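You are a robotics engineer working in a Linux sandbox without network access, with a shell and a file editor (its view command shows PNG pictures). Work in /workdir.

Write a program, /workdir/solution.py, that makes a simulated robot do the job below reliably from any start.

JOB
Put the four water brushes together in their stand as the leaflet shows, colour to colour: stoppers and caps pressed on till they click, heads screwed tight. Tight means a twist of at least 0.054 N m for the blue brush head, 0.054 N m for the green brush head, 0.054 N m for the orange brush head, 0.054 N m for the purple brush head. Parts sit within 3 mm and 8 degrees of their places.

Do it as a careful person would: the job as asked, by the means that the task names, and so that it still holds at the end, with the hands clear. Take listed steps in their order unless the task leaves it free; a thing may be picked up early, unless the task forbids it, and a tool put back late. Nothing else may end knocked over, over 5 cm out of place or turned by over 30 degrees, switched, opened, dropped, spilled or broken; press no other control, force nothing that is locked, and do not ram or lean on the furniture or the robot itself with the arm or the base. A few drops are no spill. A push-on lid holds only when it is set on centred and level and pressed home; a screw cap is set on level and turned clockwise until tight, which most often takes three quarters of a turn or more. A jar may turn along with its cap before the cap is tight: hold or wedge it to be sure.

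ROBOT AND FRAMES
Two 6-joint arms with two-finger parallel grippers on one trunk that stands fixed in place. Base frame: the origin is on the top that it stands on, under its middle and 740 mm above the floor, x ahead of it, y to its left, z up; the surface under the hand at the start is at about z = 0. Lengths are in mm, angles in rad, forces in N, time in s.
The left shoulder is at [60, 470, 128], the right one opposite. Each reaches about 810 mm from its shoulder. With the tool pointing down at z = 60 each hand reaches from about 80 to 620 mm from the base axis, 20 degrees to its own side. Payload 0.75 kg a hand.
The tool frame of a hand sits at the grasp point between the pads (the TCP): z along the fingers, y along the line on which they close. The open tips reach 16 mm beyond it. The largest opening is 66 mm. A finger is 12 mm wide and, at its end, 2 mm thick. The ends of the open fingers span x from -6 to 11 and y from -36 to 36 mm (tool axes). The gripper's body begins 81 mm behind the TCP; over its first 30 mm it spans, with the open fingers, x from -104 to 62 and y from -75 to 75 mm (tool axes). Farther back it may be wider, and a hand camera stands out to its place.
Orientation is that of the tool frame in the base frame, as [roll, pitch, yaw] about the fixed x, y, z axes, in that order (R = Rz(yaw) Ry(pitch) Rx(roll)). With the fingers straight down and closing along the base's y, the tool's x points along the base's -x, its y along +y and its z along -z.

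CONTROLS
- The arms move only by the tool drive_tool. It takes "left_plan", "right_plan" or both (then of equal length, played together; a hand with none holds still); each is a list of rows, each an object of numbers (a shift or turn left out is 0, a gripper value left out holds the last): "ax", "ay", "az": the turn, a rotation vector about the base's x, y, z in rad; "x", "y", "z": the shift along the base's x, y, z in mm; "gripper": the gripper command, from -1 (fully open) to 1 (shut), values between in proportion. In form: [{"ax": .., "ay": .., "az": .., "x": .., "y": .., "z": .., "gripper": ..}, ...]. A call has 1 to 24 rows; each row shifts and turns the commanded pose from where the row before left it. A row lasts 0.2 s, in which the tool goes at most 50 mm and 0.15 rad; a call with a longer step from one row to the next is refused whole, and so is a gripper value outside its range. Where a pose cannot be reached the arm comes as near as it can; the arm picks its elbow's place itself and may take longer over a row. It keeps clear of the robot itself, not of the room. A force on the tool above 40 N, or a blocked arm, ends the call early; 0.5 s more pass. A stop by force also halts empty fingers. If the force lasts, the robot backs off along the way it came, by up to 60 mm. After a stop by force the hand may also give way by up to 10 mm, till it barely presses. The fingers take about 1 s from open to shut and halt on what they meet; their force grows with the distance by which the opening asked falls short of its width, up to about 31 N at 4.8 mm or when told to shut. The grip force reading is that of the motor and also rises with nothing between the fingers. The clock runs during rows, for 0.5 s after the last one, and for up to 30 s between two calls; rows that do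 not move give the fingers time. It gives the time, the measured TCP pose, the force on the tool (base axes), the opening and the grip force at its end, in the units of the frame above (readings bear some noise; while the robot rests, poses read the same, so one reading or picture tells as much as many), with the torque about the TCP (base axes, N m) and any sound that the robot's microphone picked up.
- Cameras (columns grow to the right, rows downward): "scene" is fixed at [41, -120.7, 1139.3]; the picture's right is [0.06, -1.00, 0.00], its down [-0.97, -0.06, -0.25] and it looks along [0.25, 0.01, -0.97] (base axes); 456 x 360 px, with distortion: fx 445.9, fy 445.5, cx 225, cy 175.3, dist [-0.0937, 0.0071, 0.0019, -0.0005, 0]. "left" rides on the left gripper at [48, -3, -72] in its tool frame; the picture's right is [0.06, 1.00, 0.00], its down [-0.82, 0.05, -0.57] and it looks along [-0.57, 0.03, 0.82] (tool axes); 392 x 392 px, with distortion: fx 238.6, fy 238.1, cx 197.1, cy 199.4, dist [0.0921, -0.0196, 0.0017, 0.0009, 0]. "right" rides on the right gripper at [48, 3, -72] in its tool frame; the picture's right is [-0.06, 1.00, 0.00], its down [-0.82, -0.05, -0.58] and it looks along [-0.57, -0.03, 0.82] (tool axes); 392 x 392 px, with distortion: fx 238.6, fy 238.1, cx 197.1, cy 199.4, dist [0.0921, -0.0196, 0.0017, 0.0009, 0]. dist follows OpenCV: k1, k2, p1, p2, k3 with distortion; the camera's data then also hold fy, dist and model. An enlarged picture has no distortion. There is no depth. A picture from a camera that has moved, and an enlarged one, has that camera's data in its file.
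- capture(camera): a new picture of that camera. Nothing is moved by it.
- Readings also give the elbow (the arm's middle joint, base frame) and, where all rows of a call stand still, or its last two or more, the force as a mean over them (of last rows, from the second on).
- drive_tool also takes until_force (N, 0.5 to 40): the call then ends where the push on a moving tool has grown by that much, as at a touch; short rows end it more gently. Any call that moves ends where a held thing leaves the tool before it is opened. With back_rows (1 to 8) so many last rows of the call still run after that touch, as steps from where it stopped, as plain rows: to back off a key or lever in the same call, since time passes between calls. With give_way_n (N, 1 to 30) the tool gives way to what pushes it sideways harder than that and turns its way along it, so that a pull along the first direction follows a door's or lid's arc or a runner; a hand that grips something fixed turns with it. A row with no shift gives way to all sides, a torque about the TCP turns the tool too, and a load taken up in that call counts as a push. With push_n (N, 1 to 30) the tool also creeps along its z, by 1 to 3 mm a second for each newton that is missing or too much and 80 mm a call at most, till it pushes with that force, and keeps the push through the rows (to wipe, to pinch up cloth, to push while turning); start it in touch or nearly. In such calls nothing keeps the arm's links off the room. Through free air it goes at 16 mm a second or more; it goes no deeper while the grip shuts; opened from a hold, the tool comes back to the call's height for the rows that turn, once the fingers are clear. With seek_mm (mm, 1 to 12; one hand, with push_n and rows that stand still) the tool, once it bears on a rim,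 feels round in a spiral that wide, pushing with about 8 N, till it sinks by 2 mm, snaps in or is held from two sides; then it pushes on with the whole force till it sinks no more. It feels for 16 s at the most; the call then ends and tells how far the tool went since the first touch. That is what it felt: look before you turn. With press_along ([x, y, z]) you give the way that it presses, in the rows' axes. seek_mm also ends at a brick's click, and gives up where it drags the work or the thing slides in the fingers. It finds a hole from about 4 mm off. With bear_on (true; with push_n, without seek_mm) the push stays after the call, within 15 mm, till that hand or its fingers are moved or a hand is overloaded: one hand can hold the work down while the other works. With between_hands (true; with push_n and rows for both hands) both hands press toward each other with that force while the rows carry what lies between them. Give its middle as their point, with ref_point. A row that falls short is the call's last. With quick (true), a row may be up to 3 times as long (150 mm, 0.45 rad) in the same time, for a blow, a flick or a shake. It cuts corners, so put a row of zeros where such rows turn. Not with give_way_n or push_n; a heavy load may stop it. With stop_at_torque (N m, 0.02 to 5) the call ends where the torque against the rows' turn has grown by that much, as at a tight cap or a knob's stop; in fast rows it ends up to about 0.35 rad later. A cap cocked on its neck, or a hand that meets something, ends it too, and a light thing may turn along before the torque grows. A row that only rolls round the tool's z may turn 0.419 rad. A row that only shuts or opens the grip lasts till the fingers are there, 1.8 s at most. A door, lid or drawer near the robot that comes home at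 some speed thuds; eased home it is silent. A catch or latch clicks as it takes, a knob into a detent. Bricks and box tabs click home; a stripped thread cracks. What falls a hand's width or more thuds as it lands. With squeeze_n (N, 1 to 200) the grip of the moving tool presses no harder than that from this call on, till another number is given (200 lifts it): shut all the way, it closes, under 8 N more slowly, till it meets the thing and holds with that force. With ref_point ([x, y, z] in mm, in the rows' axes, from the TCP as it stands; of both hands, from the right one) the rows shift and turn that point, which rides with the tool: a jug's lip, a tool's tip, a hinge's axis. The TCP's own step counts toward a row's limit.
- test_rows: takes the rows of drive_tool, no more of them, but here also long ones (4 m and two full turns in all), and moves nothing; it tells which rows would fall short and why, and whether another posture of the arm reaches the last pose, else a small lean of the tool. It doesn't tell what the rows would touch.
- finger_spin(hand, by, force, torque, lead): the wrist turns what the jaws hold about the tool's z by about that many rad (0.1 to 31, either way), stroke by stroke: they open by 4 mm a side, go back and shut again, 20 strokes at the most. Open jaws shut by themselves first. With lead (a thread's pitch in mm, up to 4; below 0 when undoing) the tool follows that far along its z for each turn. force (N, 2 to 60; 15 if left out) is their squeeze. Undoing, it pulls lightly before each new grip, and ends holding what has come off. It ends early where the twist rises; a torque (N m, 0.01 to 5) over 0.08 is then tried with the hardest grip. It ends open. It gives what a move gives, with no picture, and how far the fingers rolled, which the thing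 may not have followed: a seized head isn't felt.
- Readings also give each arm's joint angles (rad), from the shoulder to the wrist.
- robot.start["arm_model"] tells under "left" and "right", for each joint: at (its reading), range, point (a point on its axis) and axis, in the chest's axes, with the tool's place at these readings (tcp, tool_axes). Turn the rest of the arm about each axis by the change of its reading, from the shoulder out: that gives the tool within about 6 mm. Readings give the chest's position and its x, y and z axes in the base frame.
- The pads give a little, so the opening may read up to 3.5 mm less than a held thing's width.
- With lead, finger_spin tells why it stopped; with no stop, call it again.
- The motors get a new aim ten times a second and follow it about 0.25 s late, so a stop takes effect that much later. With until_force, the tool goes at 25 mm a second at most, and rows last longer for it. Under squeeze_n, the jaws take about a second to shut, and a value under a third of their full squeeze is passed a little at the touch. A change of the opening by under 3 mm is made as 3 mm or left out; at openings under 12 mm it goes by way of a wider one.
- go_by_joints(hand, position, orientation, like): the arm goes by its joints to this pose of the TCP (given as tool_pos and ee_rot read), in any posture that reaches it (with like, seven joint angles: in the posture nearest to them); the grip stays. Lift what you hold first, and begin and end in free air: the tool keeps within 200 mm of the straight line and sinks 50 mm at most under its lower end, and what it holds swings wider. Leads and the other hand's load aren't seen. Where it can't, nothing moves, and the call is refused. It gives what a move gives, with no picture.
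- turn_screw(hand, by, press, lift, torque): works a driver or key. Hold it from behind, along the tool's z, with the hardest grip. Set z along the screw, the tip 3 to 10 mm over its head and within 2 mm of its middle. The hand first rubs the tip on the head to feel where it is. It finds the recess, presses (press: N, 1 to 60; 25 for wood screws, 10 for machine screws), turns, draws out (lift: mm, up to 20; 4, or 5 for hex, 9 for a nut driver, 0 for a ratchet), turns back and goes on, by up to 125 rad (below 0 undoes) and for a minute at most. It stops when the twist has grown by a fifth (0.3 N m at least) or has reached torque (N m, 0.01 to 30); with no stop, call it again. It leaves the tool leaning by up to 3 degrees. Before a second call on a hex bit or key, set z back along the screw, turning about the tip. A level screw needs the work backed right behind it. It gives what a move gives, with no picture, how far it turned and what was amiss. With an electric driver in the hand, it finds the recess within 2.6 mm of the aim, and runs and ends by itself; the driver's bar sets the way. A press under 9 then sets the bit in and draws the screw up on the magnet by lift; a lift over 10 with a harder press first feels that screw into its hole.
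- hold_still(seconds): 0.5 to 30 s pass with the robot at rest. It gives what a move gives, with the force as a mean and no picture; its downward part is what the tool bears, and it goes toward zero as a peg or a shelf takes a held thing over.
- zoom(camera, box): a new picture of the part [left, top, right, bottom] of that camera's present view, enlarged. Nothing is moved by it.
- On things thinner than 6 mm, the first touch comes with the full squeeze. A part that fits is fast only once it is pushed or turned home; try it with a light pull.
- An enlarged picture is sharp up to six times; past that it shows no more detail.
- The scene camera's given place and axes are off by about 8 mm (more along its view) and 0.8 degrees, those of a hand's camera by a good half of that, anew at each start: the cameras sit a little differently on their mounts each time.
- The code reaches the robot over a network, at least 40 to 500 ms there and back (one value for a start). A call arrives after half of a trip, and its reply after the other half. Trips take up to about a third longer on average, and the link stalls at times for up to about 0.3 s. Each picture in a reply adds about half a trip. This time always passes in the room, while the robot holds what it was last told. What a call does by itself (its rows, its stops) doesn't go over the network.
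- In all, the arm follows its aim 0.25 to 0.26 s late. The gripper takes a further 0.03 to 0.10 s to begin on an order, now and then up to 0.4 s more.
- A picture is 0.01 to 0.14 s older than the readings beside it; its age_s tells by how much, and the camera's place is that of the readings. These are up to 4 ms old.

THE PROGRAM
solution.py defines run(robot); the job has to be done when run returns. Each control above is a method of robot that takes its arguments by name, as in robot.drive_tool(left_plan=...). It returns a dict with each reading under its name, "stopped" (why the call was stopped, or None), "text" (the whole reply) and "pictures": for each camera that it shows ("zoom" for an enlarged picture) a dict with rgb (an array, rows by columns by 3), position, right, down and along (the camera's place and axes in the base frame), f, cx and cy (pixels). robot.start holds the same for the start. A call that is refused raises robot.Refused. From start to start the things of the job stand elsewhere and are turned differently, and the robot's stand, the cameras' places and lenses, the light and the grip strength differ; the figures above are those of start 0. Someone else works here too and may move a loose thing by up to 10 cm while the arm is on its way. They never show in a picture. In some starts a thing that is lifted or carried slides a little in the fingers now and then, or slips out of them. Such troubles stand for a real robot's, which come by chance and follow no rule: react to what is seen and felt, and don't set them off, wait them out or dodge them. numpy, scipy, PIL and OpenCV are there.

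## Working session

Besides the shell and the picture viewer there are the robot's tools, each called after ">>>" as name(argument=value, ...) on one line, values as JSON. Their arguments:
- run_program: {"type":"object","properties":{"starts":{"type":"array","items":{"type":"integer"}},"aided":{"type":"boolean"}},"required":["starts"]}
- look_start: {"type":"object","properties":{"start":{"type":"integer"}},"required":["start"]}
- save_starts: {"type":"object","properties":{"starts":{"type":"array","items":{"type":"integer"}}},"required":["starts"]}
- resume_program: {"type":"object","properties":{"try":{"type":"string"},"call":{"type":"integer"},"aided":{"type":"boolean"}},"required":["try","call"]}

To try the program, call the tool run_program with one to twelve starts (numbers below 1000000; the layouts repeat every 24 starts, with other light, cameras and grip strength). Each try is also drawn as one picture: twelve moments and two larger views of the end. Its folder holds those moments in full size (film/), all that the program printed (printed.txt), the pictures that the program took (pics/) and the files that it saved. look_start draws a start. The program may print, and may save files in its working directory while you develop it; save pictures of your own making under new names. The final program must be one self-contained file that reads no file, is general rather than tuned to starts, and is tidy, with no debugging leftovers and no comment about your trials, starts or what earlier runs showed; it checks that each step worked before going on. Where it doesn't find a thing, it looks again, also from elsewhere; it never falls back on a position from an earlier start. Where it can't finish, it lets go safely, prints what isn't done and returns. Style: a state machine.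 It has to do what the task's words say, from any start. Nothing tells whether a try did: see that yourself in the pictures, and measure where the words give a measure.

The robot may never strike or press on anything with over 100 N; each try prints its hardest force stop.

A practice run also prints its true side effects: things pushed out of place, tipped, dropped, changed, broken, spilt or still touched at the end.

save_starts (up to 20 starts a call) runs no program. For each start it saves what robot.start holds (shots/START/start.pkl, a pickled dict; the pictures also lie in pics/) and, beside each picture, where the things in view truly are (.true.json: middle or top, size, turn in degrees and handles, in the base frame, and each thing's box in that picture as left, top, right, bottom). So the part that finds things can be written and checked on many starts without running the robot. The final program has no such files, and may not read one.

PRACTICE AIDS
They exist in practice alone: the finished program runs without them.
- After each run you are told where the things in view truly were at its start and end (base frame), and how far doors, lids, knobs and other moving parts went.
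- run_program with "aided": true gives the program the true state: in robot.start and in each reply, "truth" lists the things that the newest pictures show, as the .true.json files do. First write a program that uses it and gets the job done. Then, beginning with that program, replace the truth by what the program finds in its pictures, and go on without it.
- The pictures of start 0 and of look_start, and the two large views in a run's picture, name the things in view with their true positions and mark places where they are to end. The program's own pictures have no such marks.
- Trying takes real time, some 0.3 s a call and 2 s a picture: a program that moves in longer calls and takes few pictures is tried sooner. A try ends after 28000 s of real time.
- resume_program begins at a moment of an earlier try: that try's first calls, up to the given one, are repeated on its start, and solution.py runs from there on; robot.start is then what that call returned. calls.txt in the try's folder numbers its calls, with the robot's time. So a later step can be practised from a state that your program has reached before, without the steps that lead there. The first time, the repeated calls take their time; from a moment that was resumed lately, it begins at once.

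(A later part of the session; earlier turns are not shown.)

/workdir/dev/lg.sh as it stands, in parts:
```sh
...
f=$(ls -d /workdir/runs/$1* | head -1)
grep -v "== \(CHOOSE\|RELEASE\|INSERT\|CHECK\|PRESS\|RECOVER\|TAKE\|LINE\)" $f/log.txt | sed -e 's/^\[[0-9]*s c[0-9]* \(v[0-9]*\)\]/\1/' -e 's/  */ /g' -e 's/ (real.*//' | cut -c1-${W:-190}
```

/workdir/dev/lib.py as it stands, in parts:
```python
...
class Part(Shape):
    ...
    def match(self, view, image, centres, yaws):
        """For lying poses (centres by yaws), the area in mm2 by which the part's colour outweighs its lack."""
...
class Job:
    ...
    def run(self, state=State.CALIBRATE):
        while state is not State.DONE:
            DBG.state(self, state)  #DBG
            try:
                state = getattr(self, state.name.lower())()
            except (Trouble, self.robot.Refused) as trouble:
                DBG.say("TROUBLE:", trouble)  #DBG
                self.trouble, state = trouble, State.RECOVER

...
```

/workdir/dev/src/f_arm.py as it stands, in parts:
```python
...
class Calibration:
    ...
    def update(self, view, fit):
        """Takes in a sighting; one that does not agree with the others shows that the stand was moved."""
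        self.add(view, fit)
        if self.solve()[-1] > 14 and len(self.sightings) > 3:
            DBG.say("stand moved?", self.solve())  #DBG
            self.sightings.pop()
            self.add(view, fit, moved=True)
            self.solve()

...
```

>>> run_program(starts=[1,2,3,4,5,6,7,8,9,10,11,12], aided=true)

```text
start 1: the program ran to its end; ended at 1202 s after 783 calls; force stops 0; side effects: none; picture: runs/024_start1/film.png
truly, at the start (base frame, mm): brush stand middle [190.0, 49.0, 23.0], turned 173.0 degrees; blue brush barrel middle [378.0, 210.0, 8.0], turned -84.0 degrees; green brush barrel middle [449.0, 340.0, 8.0], turned -95.0 degrees; orange brush barrel middle [422.0, 61.0, 8.0], turned -55.0 degrees; purple brush barrel middle [247.0, 249.0, 8.0], turned -65.0 degrees; blue stopper middle [186.0, -357.0, 6.0], turned 179.0 degrees; blue brush head middle [499.0, -299.0, 10.0], turned 169.0 degrees; blue brush cap middle [251.0, -355.0, 19.0], turned 157.0 degrees; green stopper middle [216.0, -314.0, 6.0], turned 56.0 degrees; green brush head middle [266.0, -218.0, 24.0], turned -9.0 degrees; green brush cap middle [287.0, -94.0, 9.0], turned -168.0 degrees; orange stopper middle [116.0, -366.0, 6.0], turned -28.0 degrees; orange brush head middle [189.0, -61.0, 8.0], turned -121.0 degrees; orange brush cap middle [400.0, -422.0, 9.0], turned 32.0 degrees; purple stopper middle [447.0, -92.0, 6.0], turned -107.0 degrees; purple brush head middle [355.0, -231.0, 22.0], turned -179.0 degrees
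truly, at the end (base frame, mm): brush stand middle [190.0, 49.0, 23.0], turned 173.0 degrees; blue brush barrel middle [278.0, 33.0, 65.0], turned 173.0 degrees; green brush barrel middle [219.0, 41.0, 65.0], turned 170.0 degrees; orange brush barrel middle [160.0, 49.0, 65.0], turned 173.0 degrees; purple brush barrel middle [278.0, 237.0, 8.0], turned 135.0 degrees; blue brush head middle [278.0, 33.0, 129.0], turned -40.0 degrees; blue brush cap middle [278.0, 33.0, 150.0], turned 15.0 degrees; green brush head middle [219.0, 41.0, 131.0], turned -97.0 degrees; green brush cap middle [219.0, 41.0, 150.0], turned -139.0 degrees; orange stopper middle [116.0, -366.0, 6.0], turned -28.0 degrees; orange brush head middle [189.0, -61.0, 8.0], turned -121.0 degrees; orange brush cap middle [400.0, -422.0, 9.0], turned 32.0 degrees; purple stopper middle [447.0, -92.0, 6.0], turned -107.0 degrees; purple brush head middle [355.0, -231.0, 22.0], turned -179.0 degrees; purple brush cap middle [469.0, -227.0, 9.0], turned -44.0 degrees; little water cup middle [390.0, 525.0, 11.0], turned 90.0 degrees
Not done: purple barrel, orange stopper, purple stopper, orange head, purple head, orange cap, purple cap

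start 2: the program ran to its end; ended at 1146 s after 750 calls; force stops 0; side effects: none; picture: runs/024_start2/film.png
truly, at the start (base frame, mm): brush stand middle [259.0, -59.0, 23.0], turned -177.0 degrees; blue brush barrel middle [384.0, 106.0, 8.0], turned -87.0 degrees; green brush barrel middle [236.0, 336.0, 8.0], turned -109.0 degrees; orange brush barrel middle [339.0, 197.0, 8.0], turned -94.0 degrees; purple brush barrel middle [400.0, 280.0, 8.0], turned -123.0 degrees; blue stopper middle [530.0, -312.0, 6.0], turned -60.0 degrees; blue brush head middle [488.0, -358.0, 10.0], turned -73.0 degrees; blue brush cap middle [462.0, -225.0, 9.0], turned -44.0 degrees; green stopper middle [348.0, -431.0, 6.0], turned 119.0 degrees; green brush head middle [239.0, -415.0, 10.0], turned -103.0 degrees; green brush cap middle [436.0, -321.0, 16.0], turned 2.0 degrees; orange brush head middle [256.0, 87.0, 8.0], turned 168.0 degrees; orange brush cap middle [395.0, -269.0, 23.0], turned -111.0 degrees; purple stopper middle [303.0, 120.0, 6.0], turned -53.0 degrees; purple brush head middle [161.0, -144.0, 8.0], turned 98.0 degrees; purple brush cap middle [241.0, -305.0, 9.0], turned -7.0 degrees
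truly, at the end (base frame, mm): brush stand middle [259.0, -59.0, 23.0], turned -177.0 degrees; blue brush barrel middle [348.0, -58.0, 65.0], turned -177.0 degrees; green brush barrel middle [289.0, -62.0, 65.0], turned -177.0 degrees; orange brush barrel middle [229.0, -65.0, 65.0], turned 180.0 degrees; purple brush barrel middle [306.0, 269.0, 8.0], turned 90.0 degrees; blue stopper middle [530.0, -312.0, 6.0], turned -60.0 degrees; blue brush head middle [488.0, -358.0, 10.0], turned -73.0 degrees; blue brush cap middle [462.0, -225.0, 9.0], turned -44.0 degrees; green brush head middle [289.0, -62.0, 131.0], turned -173.0 degrees; green brush cap middle [289.0, -62.0, 150.0], turned -58.0 degrees; orange brush head middle [229.0, -65.0, 132.0], turned 153.0 degrees; orange brush cap middle [229.0, -65.0, 150.0], turned -176.0 degrees; purple stopper middle [303.0, 120.0, 6.0], turned -53.0 degrees; purple brush head middle [161.0, -144.0, 8.0], turned 98.0 degrees; purple brush cap middle [241.0, -305.0, 9.0], turned -7.0 degrees; pink eraser middle [310.0, 445.0, 7.0], turned -98.0 degrees
Not done: purple barrel, blue stopper, purple stopper, blue head, purple head, blue cap, purple cap

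start 3: the program ran to its end; ended at 1319 s after 915 calls; force stops 0; side effects: wb green cap is still touched; picture: runs/024_start3/film.png
truly, at the start (base frame, mm): brush stand middle [340.0, -20.0, 23.0], turned -90.0 degrees; blue brush barrel middle [218.0, 153.0, 8.0], turned -66.0 degrees; green brush barrel middle [386.0, 327.0, 8.0], turned -69.0 degrees; orange brush barrel middle [438.0, 153.0, 8.0], turned -70.0 degrees; purple brush barrel middle [337.0, 265.0, 8.0], turned -95.0 degrees; blue stopper middle [454.0, -210.0, 6.0], turned 131.0 degrees; blue brush head middle [417.0, -76.0, 10.0], turned 18.0 degrees; blue brush cap middle [381.0, -190.0, 23.0], turned 56.0 degrees; green stopper middle [493.0, -31.0, 6.0], turned -11.0 degrees; green brush head middle [233.0, -38.0, 10.0], turned 46.0 degrees; green brush cap middle [414.0, -19.0, 9.0], turned -95.0 degrees; orange stopper middle [516.0, -293.0, 6.0], turned 166.0 degrees; orange brush head middle [454.0, -91.0, 8.0], turned -57.0 degrees; orange brush cap middle [368.0, -317.0, 23.0], turned -115.0 degrees; purple brush head middle [234.0, -366.0, 8.0], turned 177.0 degrees; purple brush cap middle [457.0, 27.0, 9.0], turned -69.0 degrees
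truly, at the end (base frame, mm): brush stand middle [340.0, -20.0, 23.0], turned -90.0 degrees; blue brush barrel middle [344.0, 70.0, 65.0], turned -95.0 degrees; green brush barrel middle [344.0, 10.0, 65.0], turned -95.0 degrees; orange brush barrel middle [344.0, -50.0, 65.0], turned -95.0 degrees; purple brush barrel middle [344.0, -110.0, 65.0], turned -96.0 degrees; blue brush head middle [344.0, 70.0, 129.0], turned -172.0 degrees; blue brush cap middle [191.0, -89.0, 9.0], turned 177.0 degrees; green brush head middle [344.0, 10.0, 131.0], turned -172.0 degrees; green brush cap middle [332.0, -436.0, 287.0], turned 154.0 degrees; orange brush head middle [344.0, -50.0, 132.0], turned 148.0 degrees; orange brush cap middle [370.0, -314.0, 23.0], turned 161.0 degrees; purple brush head middle [344.0, -110.0, 133.0], turned -42.0 degrees; purple brush cap middle [457.0, 27.0, 9.0], turned -69.0 degrees; pink eraser middle [310.0, 445.0, 7.0], turned -98.0 degrees; blotting block middle [390.0, 455.0, 10.0], turned -84.0 degrees; pocket brush middle [317.0, 552.0, 15.0], turned -90.0 degrees
Not done: blue cap, green cap, orange cap, purple cap

start 4: the program ran to its end; ended at 2144 s after 1411 calls; force stops 4, the hardest at 49 N; side effects: none; picture: runs/024_start4/film.png
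truly, at the start (base frame, mm): brush stand middle [250.0, -35.0, 23.0], turned -176.0 degrees; blue brush barrel middle [376.0, 202.0, 8.0], turned -83.0 degrees; green brush barrel middle [215.0, 248.0, 8.0], turned -91.0 degrees; orange brush barrel middle [268.0, 55.0, 8.0], turned -99.0 degrees; purple brush barrel middle [277.0, 295.0, 8.0], turned -86.0 degrees; blue brush head middle [239.0, -214.0, 10.0], turned -174.0 degrees; blue brush cap middle [435.0, -107.0, 9.0], turned 44.0 degrees; green brush head middle [437.0, -311.0, 14.0], turned 131.0 degrees; green brush cap middle [413.0, 67.0, 9.0], turned 8.0 degrees; orange brush head middle [405.0, -129.0, 8.0], turned -110.0 degrees; orange brush cap middle [283.0, -353.0, 23.0], turned -158.0 degrees; purple brush head middle [266.0, -431.0, 8.0], turned 164.0 degrees; purple brush cap middle [365.0, -295.0, 23.0], turned 146.0 degrees; blotting block middle [390.0, 455.0, 10.0], turned -84.0 degrees; little water cup middle [390.0, 525.0, 11.0], turned 90.0 degrees; pink eraser middle [310.0, 445.0, 7.0], turned -98.0 degrees
truly, at the end (base frame, mm): brush stand middle [250.0, -35.0, 23.0], turned -176.0 degrees; blue brush barrel middle [340.0, -32.0, 65.0], turned -176.0 degrees; green brush barrel middle [280.0, -36.0, 65.0], turned -175.0 degrees; orange brush barrel middle [221.0, -41.0, 65.0], turned 5.0 degrees; purple brush barrel middle [160.0, -46.0, 65.0], turned -175.0 degrees; blue brush head middle [239.0, -214.0, 10.0], turned -174.0 degrees; blue brush cap middle [435.0, -107.0, 9.0], turned 44.0 degrees; green brush head middle [438.0, -310.0, 14.0], turned 129.0 degrees; green brush cap middle [413.0, 67.0, 9.0], turned 8.0 degrees; orange brush head middle [221.0, -41.0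, 132.0], turned -154.0 degrees; orange brush cap middle [221.0, -41.0, 150.0], turned 3.0 degrees; purple brush head middle [160.0, -46.0, 133.0], turned -81.0 degrees; purple brush cap middle [160.0, -46.0, 150.0], turned -152.0 degrees; pink eraser middle [310.0, 445.0, 7.0], turned -98.0 degrees; blotting block middle [390.0, 455.0, 10.0], turned -84.0 degrees; pocket brush middle [317.0, 552.0, 15.0], turned -90.0 degrees
Not done: blue stopper, green stopper, blue head, green head, blue cap, green cap, purple cap

start 5: the program ran to its end; ended at 1967 s after 1245 calls; force stops 4, the hardest at 46 N; side effects: none; picture: runs/024_start5/film.png
truly, at the start (base frame, mm): brush stand middle [352.0, -87.0, 23.0], turned -177.0 degrees; blue brush barrel middle [331.0, 217.0, 8.0], turned -91.0 degrees; green brush barrel middle [221.0, 208.0, 8.0], turned -121.0 degrees; orange brush barrel middle [229.0, 82.0, 8.0], turned -87.0 degrees; purple brush barrel middle [313.0, 302.0, 8.0], turned -90.0 degrees; blue stopper middle [521.0, -227.0, 6.0], turned -29.0 degrees; blue brush head middle [219.0, -209.0, 10.0], turned -23.0 degrees; blue brush cap middle [291.0, -230.0, 23.0], turned -160.0 degrees; green stopper middle [223.0, -305.0, 6.0], turned 168.0 degrees; green brush head middle [306.0, -183.0, 24.0], turned -30.0 degrees; green brush cap middle [384.0, 28.0, 9.0], turned -55.0 degrees; orange stopper middle [396.0, -440.0, 6.0], turned 76.0 degrees; orange brush head middle [361.0, -229.0, 23.0], turned 127.0 degrees; orange brush cap middle [414.0, -307.0, 23.0], turned -18.0 degrees; purple stopper middle [415.0, -393.0, 6.0], turned -120.0 degrees; purple brush head middle [269.0, -381.0, 15.0], turned 166.0 degrees
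truly, at the end (base frame, mm): brush stand middle [352.0, -87.0, 23.0], turned -177.0 degrees; blue brush barrel middle [442.0, -86.0, 65.0], turned 180.0 degrees; green brush barrel middle [383.0, -90.0, 65.0], turned -178.0 degrees; orange brush barrel middle [322.0, -92.0, 65.0], turned -177.0 degrees; purple brush barrel middle [262.0, -95.0, 65.0], turned -179.0 degrees; blue brush head middle [442.0, -86.0, 129.0], turned -103.0 degrees; blue brush cap middle [442.0, -86.0, 150.0], turned -150.0 degrees; green brush head middle [383.0, -90.0, 131.0], turned 93.0 degrees; green brush cap middle [383.0, -90.0, 150.0], turned 79.0 degrees; orange brush head middle [361.0, -229.0, 23.0], turned 126.0 degrees; orange brush cap middle [416.0, -309.0, 23.0], turned -56.0 degrees; purple brush head middle [262.0, -95.0, 133.0], turned 130.0 degrees; purple brush cap middle [262.0, -95.0, 150.0], turned 63.0 degrees; pink eraser middle [310.0, 445.0, 7.0], turned -98.0 degrees; blotting block middle [390.0, 455.0, 10.0], turned -84.0 degrees; pocket brush middle [317.0, 552.0, 15.0], turned -90.0 degrees
Not done: orange head, orange cap, purple cap

start 6: the program ran to its end; ended at 2140 s after 1287 calls; force stops 4, the hardest at 48 N; side effects: none; picture: runs/024_start6/film.png
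truly, at the start (base frame, mm): brush stand middle [346.0, -18.0, 23.0], turned -89.0 degrees; blue brush barrel middle [458.0, 221.0, 8.0], turned -103.0 degrees; green brush barrel middle [210.0, 281.0, 8.0], turned -129.0 degrees; orange brush barrel middle [205.0, 145.0, 8.0], turned -65.0 degrees; purple brush barrel middle [322.0, 302.0, 8.0], turned -107.0 degrees; blue stopper middle [269.0, -31.0, 6.0], turned 67.0 degrees; blue brush head middle [484.0, -320.0, 10.0], turned -137.0 degrees; blue brush cap middle [408.0, -419.0, 9.0], turned 9.0 degrees; green stopper middle [178.0, -147.0, 6.0], turned -135.0 degrees; green brush head middle [444.0, -332.0, 10.0], turned 66.0 degrees; green brush cap middle [464.0, -259.0, 9.0], turned -84.0 degrees; orange brush head middle [449.0, 64.0, 8.0], turned -125.0 degrees; orange brush cap middle [301.0, -303.0, 23.0], turned -46.0 degrees; purple stopper middle [188.0, -101.0, 6.0], turned 115.0 degrees; purple brush head middle [249.0, -93.0, 8.0], turned -74.0 degrees; purple brush cap middle [250.0, -439.0, 9.0], turned -104.0 degrees
truly, at the end (base frame, mm): brush stand middle [342.0, 3.0, 23.0], turned -89.0 degrees; blue brush barrel middle [346.0, 93.0, 65.0], turned -92.0 degrees; green brush barrel middle [284.0, 293.0, 8.0], turned 134.0 degrees; orange brush barrel middle [190.0, 147.0, 8.0], turned 134.0 degrees; purple brush barrel middle [347.0, -87.0, 65.0], turned -91.0 degrees; blue brush head middle [346.0, 93.0, 129.0], turned -63.0 degrees; blue brush cap middle [346.0, 93.0, 150.0], turned -67.0 degrees; green stopper middle [178.0, -147.0, 6.0], turned -135.0 degrees; green brush head middle [444.0, -332.0, 10.0], turned 66.0 degrees; green brush cap middle [464.0, -259.0, 9.0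], turned -84.0 degrees; orange brush head middle [449.0, 64.0, 8.0], turned -125.0 degrees; orange brush cap middle [301.0, -303.0, 23.0], turned -46.0 degrees; purple brush head middle [347.0, -87.0, 133.0], turned -35.0 degrees; purple brush cap middle [347.0, -87.0, 150.0], turned 151.0 degrees; pocket brush middle [317.0, 552.0, 15.0], turned -90.0 degrees; sketching pen middle [273.0, 552.0, 15.0], turned -90.0 degrees
Not done: green barrel, orange barrel, green stopper, orange stopper, green head, orange head, green cap, orange cap, purple cap

start 7: the program ran to its end; ended at 1734 s after 1109 calls; force stops 1, the hardest at 40 N; side effects: none; picture: runs/024_start7/film.png
truly, at the start (base frame, mm): brush stand middle [372.0, -6.0, 23.0], turned -93.0 degrees; blue brush barrel middle [457.0, 227.0, 8.0], turned -70.0 degrees; green brush barrel middle [338.0, 315.0, 8.0], turned -89.0 degrees; orange brush barrel middle [324.0, 197.0, 8.0], turned -109.0 degrees; purple brush barrel middle [296.0, 262.0, 8.0], turned -101.0 degrees; blue stopper middle [247.0, -64.0, 6.0], turned -46.0 degrees; blue brush head middle [431.0, -307.0, 24.0], turned -160.0 degrees; blue brush cap middle [193.0, -366.0, 9.0], turned -43.0 degrees; green stopper middle [134.0, -286.0, 6.0], turned 79.0 degrees; green brush head middle [447.0, -399.0, 10.0], turned -56.0 degrees; green brush cap middle [235.0, 104.0, 9.0], turned -59.0 degrees; orange brush head middle [268.0, -150.0, 8.0], turned -149.0 degrees; orange brush cap middle [237.0, -298.0, 9.0], turned -153.0 degrees; purple brush head middle [233.0, -374.0, 8.0], turned 150.0 degrees; purple brush cap middle [257.0, 6.0, 9.0], turned -52.0 degrees; blotting block middle [390.0, 455.0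, 10.0], turned -84.0 degrees
truly, at the end (base frame, mm): brush stand middle [372.0, -6.0, 23.0], turned -93.0 degrees; blue brush barrel middle [381.0, 83.0, 65.0], turned -97.0 degrees; green brush barrel middle [378.0, 23.0, 65.0], turned -97.0 degrees; orange brush barrel middle [375.0, -36.0, 65.0], turned -95.0 degrees; purple brush barrel middle [371.0, -97.0, 65.0], turned -94.0 degrees; blue brush head middle [381.0, 83.0, 129.0], turned 151.0 degrees; blue brush cap middle [381.0, 83.0, 150.0], turned -175.0 degrees; green brush head middle [378.0, 23.0, 131.0], turned 174.0 degrees; green brush cap middle [378.0, 23.0, 150.0], turned -157.0 degrees; orange brush head middle [375.0, -36.0, 132.0], turned 162.0 degrees; orange brush cap middle [375.0, -36.0, 150.0], turned 142.0 degrees; purple brush head middle [371.0, -97.0, 133.0], turned -73.0 degrees; purple brush cap middle [371.0, -97.0, 150.0], turned 157.0 degrees; pink eraser middle [310.0, 445.0, 7.0], turned -98.0 degrees; blotting block middle [390.0, 455.0, 10.0], turned -84.0 degrees; pocket brush middle [317.0, 552.0, 15.0], turned -90.0 degrees
All four brushes are put together.

start 8: the program ran to its end; ended at 2127 s after 1177 calls; force stops 0; side effects: wb green cap is still touched; picture: runs/024_start8/film.png
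truly, at the start (base frame, mm): brush stand middle [334.0, -17.0, 23.0], turned -91.0 degrees; blue brush barrel middle [207.0, 145.0, 8.0], turned -85.0 degrees; green brush barrel middle [289.0, 323.0, 8.0], turned -109.0 degrees; orange brush barrel middle [356.0, 179.0, 8.0], turned -78.0 degrees; blue stopper middle [487.0, -288.0, 6.0], turned -131.0 degrees; blue brush head middle [237.0, -90.0, 10.0], turned -41.0 degrees; blue brush cap middle [407.0, -261.0, 9.0], turned -147.0 degrees; green stopper middle [198.0, 39.0, 6.0], turned 28.0 degrees; green brush head middle [403.0, -446.0, 10.0], turned -164.0 degrees; green brush cap middle [416.0, 33.0, 9.0], turned -139.0 degrees; orange brush head middle [406.0, -399.0, 8.0], turned -142.0 degrees; orange brush cap middle [308.0, -441.0, 9.0], turned 157.0 degrees; purple stopper middle [235.0, 79.0, 6.0], turned 18.0 degrees; purple brush head middle [181.0, -336.0, 8.0], turned -178.0 degrees; purple brush cap middle [466.0, -137.0, 9.0], turned -118.0 degrees; blotting block middle [390.0, 455.0, 10.0], turned -84.0 degrees
truly, at the end (base frame, mm): brush stand middle [340.0, -18.0, 23.0], turned -91.0 degrees; blue brush barrel middle [346.0, 72.0, 65.0], turned -94.0 degrees; green brush barrel middle [344.0, 12.0, 65.0], turned -97.0 degrees; orange brush barrel middle [343.0, -48.0, 65.0], turned -96.0 degrees; purple brush barrel middle [341.0, -108.0, 65.0], turned -94.0 degrees; blue brush head middle [346.0, 72.0, 129.0], turned 52.0 degrees; blue brush cap middle [346.0, 72.0, 150.0], turned 34.0 degrees; green brush head middle [344.0, 12.0, 131.0], turned 162.0 degrees; green brush cap middle [509.0, -23.0, 357.0], turned 105.0 degrees; orange brush head middle [343.0, -48.0, 132.0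], turned 167.0 degrees; orange brush cap middle [308.0, -441.0, 9.0], turned 157.0 degrees; purple brush head middle [341.0, -108.0, 133.0], turned -40.0 degrees; purple brush cap middle [466.0, -137.0, 9.0], turned -118.0 degrees; leaflet middle [595.0, 60.0, 133.0], turned -90.0 degrees; peg board middle [292.0, -300.0, 11.0], turned -88.0 degrees
The left arm is not parked: no clear way.
Not done: green cap, orange cap, purple cap

start 9: the program ran to its end; ended at 1329 s after 927 calls; force stops 0; side effects: none; picture: runs/024_start9/film.png
truly, at the start (base frame, mm): brush stand middle [266.0, 52.0, 23.0], turned 175.0 degrees; blue brush barrel middle [219.0, 200.0, 8.0], turned -83.0 degrees; green brush barrel middle [403.0, 338.0, 8.0], turned -81.0 degrees; orange brush barrel middle [245.0, 145.0, 8.0], turned -84.0 degrees; blue brush head middle [347.0, -94.0, 10.0], turned -76.0 degrees; blue brush cap middle [135.0, -153.0, 9.0], turned -177.0 degrees; green stopper middle [106.0, -18.0, 6.0], turned 24.0 degrees; green brush head middle [293.0, -222.0, 22.0], turned 76.0 degrees; green brush cap middle [411.0, -363.0, 9.0], turned 4.0 degrees; orange stopper middle [249.0, -136.0, 6.0], turned -65.0 degrees; orange brush head middle [155.0, -201.0, 8.0], turned 179.0 degrees; orange brush cap middle [184.0, -367.0, 9.0], turned -21.0 degrees; purple stopper middle [188.0, -50.0, 6.0], turned 82.0 degrees; purple brush head middle [215.0, -108.0, 8.0], turned -82.0 degrees; purple brush cap middle [369.0, -186.0, 23.0], turned 132.0 degrees; leaflet middle [538.0, 20.0, 133.0], turned -93.0 degrees
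truly, at the end (base frame, mm): brush stand middle [266.0, 52.0, 23.0], turned 175.0 degrees; blue brush barrel middle [355.0, 41.0, 65.0], turned 176.0 degrees; green brush barrel middle [295.0, 45.0, 65.0], turned 174.0 degrees; orange brush barrel middle [236.0, 50.0, 65.0], turned 174.0 degrees; purple brush barrel middle [176.0, 55.0, 65.0], turned 170.0 degrees; blue brush head middle [355.0, 41.0, 129.0], turned -82.0 degrees; blue brush cap middle [355.0, 41.0, 150.0], turned -56.0 degrees; green brush head middle [295.0, 45.0, 131.0], turned 132.0 degrees; green brush cap middle [295.0, 45.0, 150.0], turned -78.0 degrees; orange brush head middle [236.0, 50.0, 132.0], turned -94.0 degrees; orange brush cap middle [236.0, 50.0, 150.0], turned -96.0 degrees; purple brush head middle [176.0, 55.0, 133.0], turned -72.0 degrees; purple brush cap middle [176.0, 55.0, 150.0], turned -66.0 degrees; blotting block middle [340.0, 455.0, 10.0], turned -84.0 degrees; pink eraser middle [260.0, 445.0, 7.0], turned -98.0 degrees; little water cup middle [340.0, 525.0, 11.0], turned 90.0 degrees
All four brushes are put together.

start 10: the program ran to its end; ended at 2122 s after 1400 calls; force stops 2, the hardest at 44 N; side effects: none; picture: runs/024_start10/film.png
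truly, at the start (base frame, mm): brush stand middle [334.0, -25.0, 23.0], turned -91.0 degrees; blue brush barrel middle [300.0, 202.0, 8.0], turned -76.0 degrees; green brush barrel middle [270.0, 321.0, 8.0], turned -85.0 degrees; orange brush barrel middle [388.0, 141.0, 8.0], turned -82.0 degrees; purple brush barrel middle [428.0, 242.0, 8.0], turned -81.0 degrees; blue stopper middle [188.0, -110.0, 6.0], turned -156.0 degrees; blue brush head middle [393.0, -426.0, 10.0], turned -6.0 degrees; blue brush cap middle [217.0, -217.0, 9.0], turned -5.0 degrees; green stopper middle [151.0, -259.0, 6.0], turned 93.0 degrees; green brush head middle [234.0, -421.0, 10.0], turned -80.0 degrees; green brush cap middle [233.0, -158.0, 9.0], turned -123.0 degrees; orange stopper middle [151.0, -330.0, 6.0], turned -62.0 degrees; orange brush head middle [232.0, 47.0, 8.0], turned 83.0 degrees; orange brush cap middle [279.0, -440.0, 9.0], turned -100.0 degrees; purple stopper middle [427.0, -122.0, 6.0], turned 114.0 degrees; purple brush head middle [451.0, -86.0, 8.0], turned 150.0 degrees
truly, at the end (base frame, mm): brush stand middle [335.0, -26.0, 23.0], turned -93.0 degrees; blue brush barrel middle [344.0, 64.0, 65.0], turned -97.0 degrees; green brush barrel middle [341.0, 4.0, 65.0], turned -94.0 degrees; orange brush barrel middle [277.0, 207.0, 8.0], turned 135.0 degrees; purple brush barrel middle [334.0, -116.0, 65.0], turned -93.0 degrees; blue brush head middle [344.0, 64.0, 129.0], turned 173.0 degrees; blue brush cap middle [344.0, 64.0, 150.0], turned 179.0 degrees; green brush head middle [341.0, 4.0, 131.0], turned 177.0 degrees; green brush cap middle [341.0, 4.0, 150.0], turned -60.0 degrees; orange stopper middle [151.0, -330.0, 6.0], turned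 -62.0 degrees; orange brush head middle [232.0, 47.0, 8.0], turned 83.0 degrees; orange brush cap middle [279.0, -440.0, 9.0], turned -100.0 degrees; purple stopper middle [334.0, -116.0, 113.0], turned 144.0 degrees; purple brush head middle [334.0, -116.0, 133.0], turned 128.0 degrees; purple brush cap middle [334.0, -116.0, 150.0], turned 143.0 degrees; pink eraser middle [310.0, 445.0, 7.0], turned -98.0 degrees
Not done: orange barrel, orange stopper, orange head, orange cap, purple cap

start 11: the program ran to its end; ended at 1213 s after 867 calls; force stops 0; side effects: none; picture: runs/024_start11/film.png
truly, at the start (base frame, mm): brush stand middle [377.0, -68.0, 23.0], turned 75.0 degrees; blue brush barrel middle [263.0, 166.0, 8.0], turned -92.0 degrees; green brush barrel middle [378.0, 152.0, 8.0], turned -95.0 degrees; orange brush barrel middle [398.0, 98.0, 8.0], turned -81.0 degrees; purple brush barrel middle [210.0, 230.0, 8.0], turned -75.0 degrees; blue brush head middle [253.0, -106.0, 10.0], turned -113.0 degrees; blue brush cap middle [237.0, -307.0, 9.0], turned 78.0 degrees; green stopper middle [193.0, -151.0, 6.0], turned -69.0 degrees; green brush head middle [439.0, -419.0, 13.0], turned 51.0 degrees; green brush cap middle [334.0, -341.0, 23.0], turned 102.0 degrees; orange brush head middle [227.0, -52.0, 8.0], turned 155.0 degrees; orange brush cap middle [334.0, -458.0, 9.0], turned -36.0 degrees; purple stopper middle [545.0, -329.0, 6.0], turned 62.0 degrees; purple brush head middle [484.0, -343.0, 8.0], turned -10.0 degrees; purple brush cap middle [224.0, -373.0, 9.0], turned -86.0 degrees; peg board middle [349.0, -334.0, 11.0], turned -94.0 degrees
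truly, at the end (base frame, mm): brush stand middle [377.0, -68.0, 23.0], turned 75.0 degrees; blue brush barrel middle [349.0, -154.0, 65.0], turned -105.0 degrees; green brush barrel middle [365.0, -96.0, 65.0], turned -110.0 degrees; orange brush barrel middle [381.0, -38.0, 65.0], turned -110.0 degrees; purple brush barrel middle [397.0, 19.0, 65.0], turned -109.0 degrees; blue stopper middle [211.0, -423.0, 6.0], turned -52.0 degrees; blue brush head middle [253.0, -106.0, 10.0], turned -113.0 degrees; blue brush cap middle [237.0, -307.0, 9.0], turned 78.0 degrees; green brush head middle [365.0, -96.0, 131.0], turned -112.0 degrees; green brush cap middle [365.0, -96.0, 150.0], turned 146.0 degrees; orange brush head middle [381.0, -38.0, 132.0], turned 110.0 degrees; orange brush cap middle [381.0, -38.0, 150.0], turned 178.0 degrees; purple brush head middle [397.0, 19.0, 133.0], turned -172.0 degrees; purple brush cap middle [397.0, 19.0, 150.0], turned 177.0 degrees; pocket brush middle [317.0, 502.0, 15.0], turned -90.0 degrees; pink eraser middle [310.0, 395.0, 7.0], turned -98.0 degrees
Not done: blue stopper, blue head, blue cap

start 12: the program ran to its end; ended at 1381 s after 823 calls; force stops 0; side effects: none; picture: runs/024_start12/film.png
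truly, at the start (base frame, mm): brush stand middle [268.0, -44.0, 23.0], turned 0.0 degrees; blue brush barrel middle [323.0, 197.0, 8.0], turned -91.0 degrees; green brush barrel middle [236.0, 340.0, 8.0], turned -62.0 degrees; orange brush barrel middle [396.0, 106.0, 8.0], turned -61.0 degrees; purple brush barrel middle [352.0, 251.0, 8.0], turned -102.0 degrees; blue stopper middle [364.0, -140.0, 6.0], turned -16.0 degrees; blue brush head middle [459.0, -304.0, 10.0], turned 129.0 degrees; blue brush cap middle [351.0, -322.0, 23.0], turned -55.0 degrees; green brush head middle [463.0, -182.0, 10.0], turned -55.0 degrees; green brush cap middle [318.0, -419.0, 9.0], turned -125.0 degrees; orange stopper middle [468.0, -322.0, 6.0], turned -5.0 degrees; orange brush head middle [251.0, 75.0, 8.0], turned 2.0 degrees; orange brush cap middle [410.0, -231.0, 23.0], turned -166.0 degrees; purple stopper middle [318.0, -155.0, 6.0], turned -177.0 degrees; purple brush head middle [261.0, -155.0, 13.0], turned 24.0 degrees; purple brush cap middle [459.0, -99.0, 9.0], turned -116.0 degrees
truly, at the end (base frame, mm): brush stand middle [268.0, -44.0, 23.0], turned 0.0 degrees; blue brush barrel middle [177.0, -40.0, 65.0], turned -180.0 degrees; green brush barrel middle [238.0, -40.0, 65.0], turned 177.0 degrees; orange brush barrel middle [297.0, -39.0, 65.0], turned -179.0 degrees; purple brush barrel middle [358.0, -39.0, 65.0], turned 176.0 degrees; blue stopper middle [177.0, -40.0, 113.0], turned -56.0 degrees; blue brush head middle [177.0, -40.0, 129.0], turned 56.0 degrees; blue brush cap middle [177.0, -40.0, 150.0], turned -84.0 degrees; green brush head middle [238.0, -40.0, 131.0], turned -78.0 degrees; green brush cap middle [238.0, -40.0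, 150.0], turned -34.0 degrees; orange stopper middle [469.0, -322.0, 6.0], turned -5.0 degrees; orange brush head middle [251.0, 75.0, 8.0], turned 2.0 degrees; orange brush cap middle [406.0, -232.0, 23.0], turned -167.0 degrees; purple stopper middle [358.0, -39.0, 113.0], turned -78.0 degrees; purple brush head middle [358.0, -39.0, 133.0], turned -88.0 degrees; purple brush cap middle [358.0, -39.0, 150.0], turned -46.0 degrees
solution.py:547: RuntimeWarning: invalid value encountered in sqrt
  spread = np.sqrt(np.linalg.eigvalsh(np.cov(points[:, :2].T)))
Not done: orange stopper, orange head, orange cap
```

```bash
cd /workdir/dev; cat > tr.sh <<'EOF'
#!/bin/bash
# tr.sh run : troubles per start
for d in $(ls -d /workdir/runs/$1* | sort -t t -k3 -n); do echo "--- $(basename $d) $(tail -1 $d/log.txt | sed -e 's/.*(real/(real/') $(tail -1 $d/printed.txt 2>/dev/null | cut -c1-60)"
python3 - $d <<'PY'
import sys,re,itertools
st='';out=[]
for l in open(sys.argv[1]+'/log.txt'):
    m=re.match(r'\[(\d+)s c(\d+) v(\d+)\] (.*)',l)
    if not m: continue
    t=m.group(4)
    if t.startswith('=='): st=t[3:].split(' (real')[0]
    elif t.startswith(('TROUBLE','CRASH','stand moved')):
        w=st.split(); msg=t.replace('TROUBLE: ','').replace('the '+' '.join(w[1:]),'it')[:70]
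        out.append((st+': '+msg,m.group(2)))
seen={}
for k,c in out: seen.setdefault(k,[]).append(c)
for k,c in seen.items(): print('  ',k,'@',','.join(c[:3]),f'x{len(c)}' if len(c)>3 else '')
PY
done
EOF
chmod +x tr.sh; ./tr.sh 024
```

```text
--- 024_start1 (real 1171 cpu 40) Not done: purple barrel, orange stopper, purple stopper, ora
   LINE_UP purple barrel: no clear way @ 249,249,249 x10
   INSPECT orange stopper: no grasp fits it @ 388,394,400 x10
   LINE_UP green head: no clear way @ 532,532,532 
   LINE_UP blue cap: it is not seen in the fingers @ 641 
   INSERT blue cap: it is caught on a rim @ 648,656 
   LINE_UP blue cap: no clear way @ 715,715,715 
--- 024_start2 (real 1119 cpu 36) Not done: purple barrel, blue stopper, purple stopper, blue 
   INSERT blue barrel: it is caught on a rim @ 141 
   LINE_UP purple barrel: no clear way @ 238,238,238 x10
   INSPECT blue stopper: no grasp fits it @ 308,314,394 x10
   LINE_UP green cap: no clear way @ 631,631,631 
   TAKE green cap: it has moved @ 687 
   INSPECT green cap: it is not where it was @ 692 
--- 024_start3 (real 1406 cpu 54) Not done: blue cap, green cap, orange cap, purple cap
   INSERT green barrel: it is caught on a rim @ 169,178 
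   INSERT green stopper: it is caught on a rim @ 358,365 
   LINE_UP blue cap: it is not seen in the fingers @ 840,843,846 
   LAY_ASIDE green cap: no clear way @ 871,871,871 x43
   LINE_UP green cap: no clear way @ 871,871,871 x6
--- 024_start4 [2144s c1408 v321]    reply go_by_joints right ['stops so far: 4, the hardest at 49 N'] None Not done: blue stopper, green stopper, blue head, green head
   LINE_UP orange barrel: no clear way @ 197,197,197 
   INSERT purple barrel: it is caught on a rim @ 229 
   CHECK blue stopper: it is not in its place @ 312 
   FIND blue stopper: it is not to be seen @ 366,527,581 x9
   INSPECT green stopper: no grasp fits it @ 372,378,587 x10
--- 024_start5 [1967s c1236 v227]    reply go_by_joints right ['stops so far: 4, the hardest at 46 N'] None Not done: orange head, orange cap, purple cap
   TAKE blue barrel: it has moved @ 114 
   INSERT orange barrel: it is caught on a rim @ 209 
   INSERT purple barrel: it is caught on a rim @ 249,264,276 x6
   LINE_UP orange stopper: no clear way @ 457,457,457 
   LINE_UP green head: no clear way @ 625,625,625 
   INSPECT orange head: no grasp fits it @ 637,643,814 x10
   CHECK blue cap: the blue barrel is not where it was @ 895 
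   LOCATE blue cap: the stand is not to be seen @ 941 
--- 024_start6 [2140s c1283 v248]    reply go_by_joints right ['stops so far: 4, the hardest at 48 N'] None Not done: green barrel, orange barrel, green stopper, orange
   TAKE green barrel: a move was stopped (stopped in row 6 (left hand): the held thing left  @ 176 
   RECOVER green barrel: it slipped out @ 176 
   TAKE orange barrel: it has moved @ 259 
   INSPECT orange barrel: it is not where it was @ 262 
   LINE_UP green barrel: the stand is not where it was @ 319,325,347 x7
   LAY_ASIDE green barrel: no clear way @ 321 
   LINE_UP orange barrel: the stand is not where it was @ 380,408,595 
   INSERT orange barrel: it is caught on a rim @ 434,445 
   LINE_UP orange barrel: no clear way @ 539,539,539 
   INSPECT blue stopper: it is not where it was @ 607 
   LINE_UP blue stopper: it is not seen in the fingers @ 633,636,743 x6
   INSERT blue stopper: it is caught on a rim @ 732,740 
   LINE_UP blue head: it is not seen in the fingers @ 855 
   CHECK blue cap: the blue barrel is not where it was @ 1018 
--- 024_start7 [1734s c1109 v191]    reply go_by_joints right ['hardest press of base, trunk or arm so far: 55 N', 'stops so far: 2, the hardest at 40 N'] None All four brushes are put together.
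   INSERT orange barrel: it is caught on a rim @ 200,208,218 
   TAKE green stopper: a move fell short (stopped (right hand): the arm was blocked (upper ar @ 361 
   TAKE blue cap: the fingers missed it @ 898 
   LINE_UP purple cap: it is not seen in the fingers @ 1071 
--- 024_start8 [2100s c1132 v208] travel: the arm refused a move (it found no way there; nothing moved) Not done: green cap, orange cap, purple cap
   LINE_UP orange barrel: the stand is not where it was @ 200,222,244 x6
   INSERT purple barrel: it is caught on a rim @ 278,286,295 x4
   LINE_UP blue stopper: no clear way @ 469,469,469 
   SCREW blue head: the fingers missed it @ 746 
   LINE_UP orange head: the orange barrel is not where it was @ 896 
   LINE_UP green cap: no clear way @ 1131,1131,1131 x7
   LAY_ASIDE green cap: no clear way @ 1132,1132,1132 x34
--- 024_start9 (real 1461 cpu 37) All four brushes are put together.
   INSERT purple barrel: it is caught on a rim @ 248 
   LINE_UP green stopper: it does not line up @ 347 
--- 024_start10 [2122s c1397 v238]    reply go_by_joints right ['stops so far: 2, the hardest at 44 N'] None Not done: orange barrel, orange stopper, orange head, orange
   LINE_UP orange barrel: the stand is not where it was @ 198,220,242 x10
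   INSERT purple barrel: it is caught on a rim @ 276,285,292 x9
   LINE_UP purple head: no clear way @ 966,967,967 
--- 024_start11 (real 1296 cpu 39) Not done: blue stopper, blue head, blue cap
   LINE_UP blue barrel: it is not seen in the fingers @ 126 
   INSERT green barrel: it is caught on a rim @ 167 
   INSPECT blue stopper: no grasp fits it @ 274,280,449 x10
   INSPECT green stopper: it is not where it was @ 283 
   LINE_UP purple head: no clear way @ 663,663,663 
--- 024_start12 (real 1371 cpu 38) Not done: orange stopper, orange head, orange cap
   LINE_UP green barrel: no clear way @ 155,155,155 
   INSPECT orange stopper: no grasp fits it @ 334,340,382 x10
   CHECK blue head: the blue barrel is not where it was @ 496 
```

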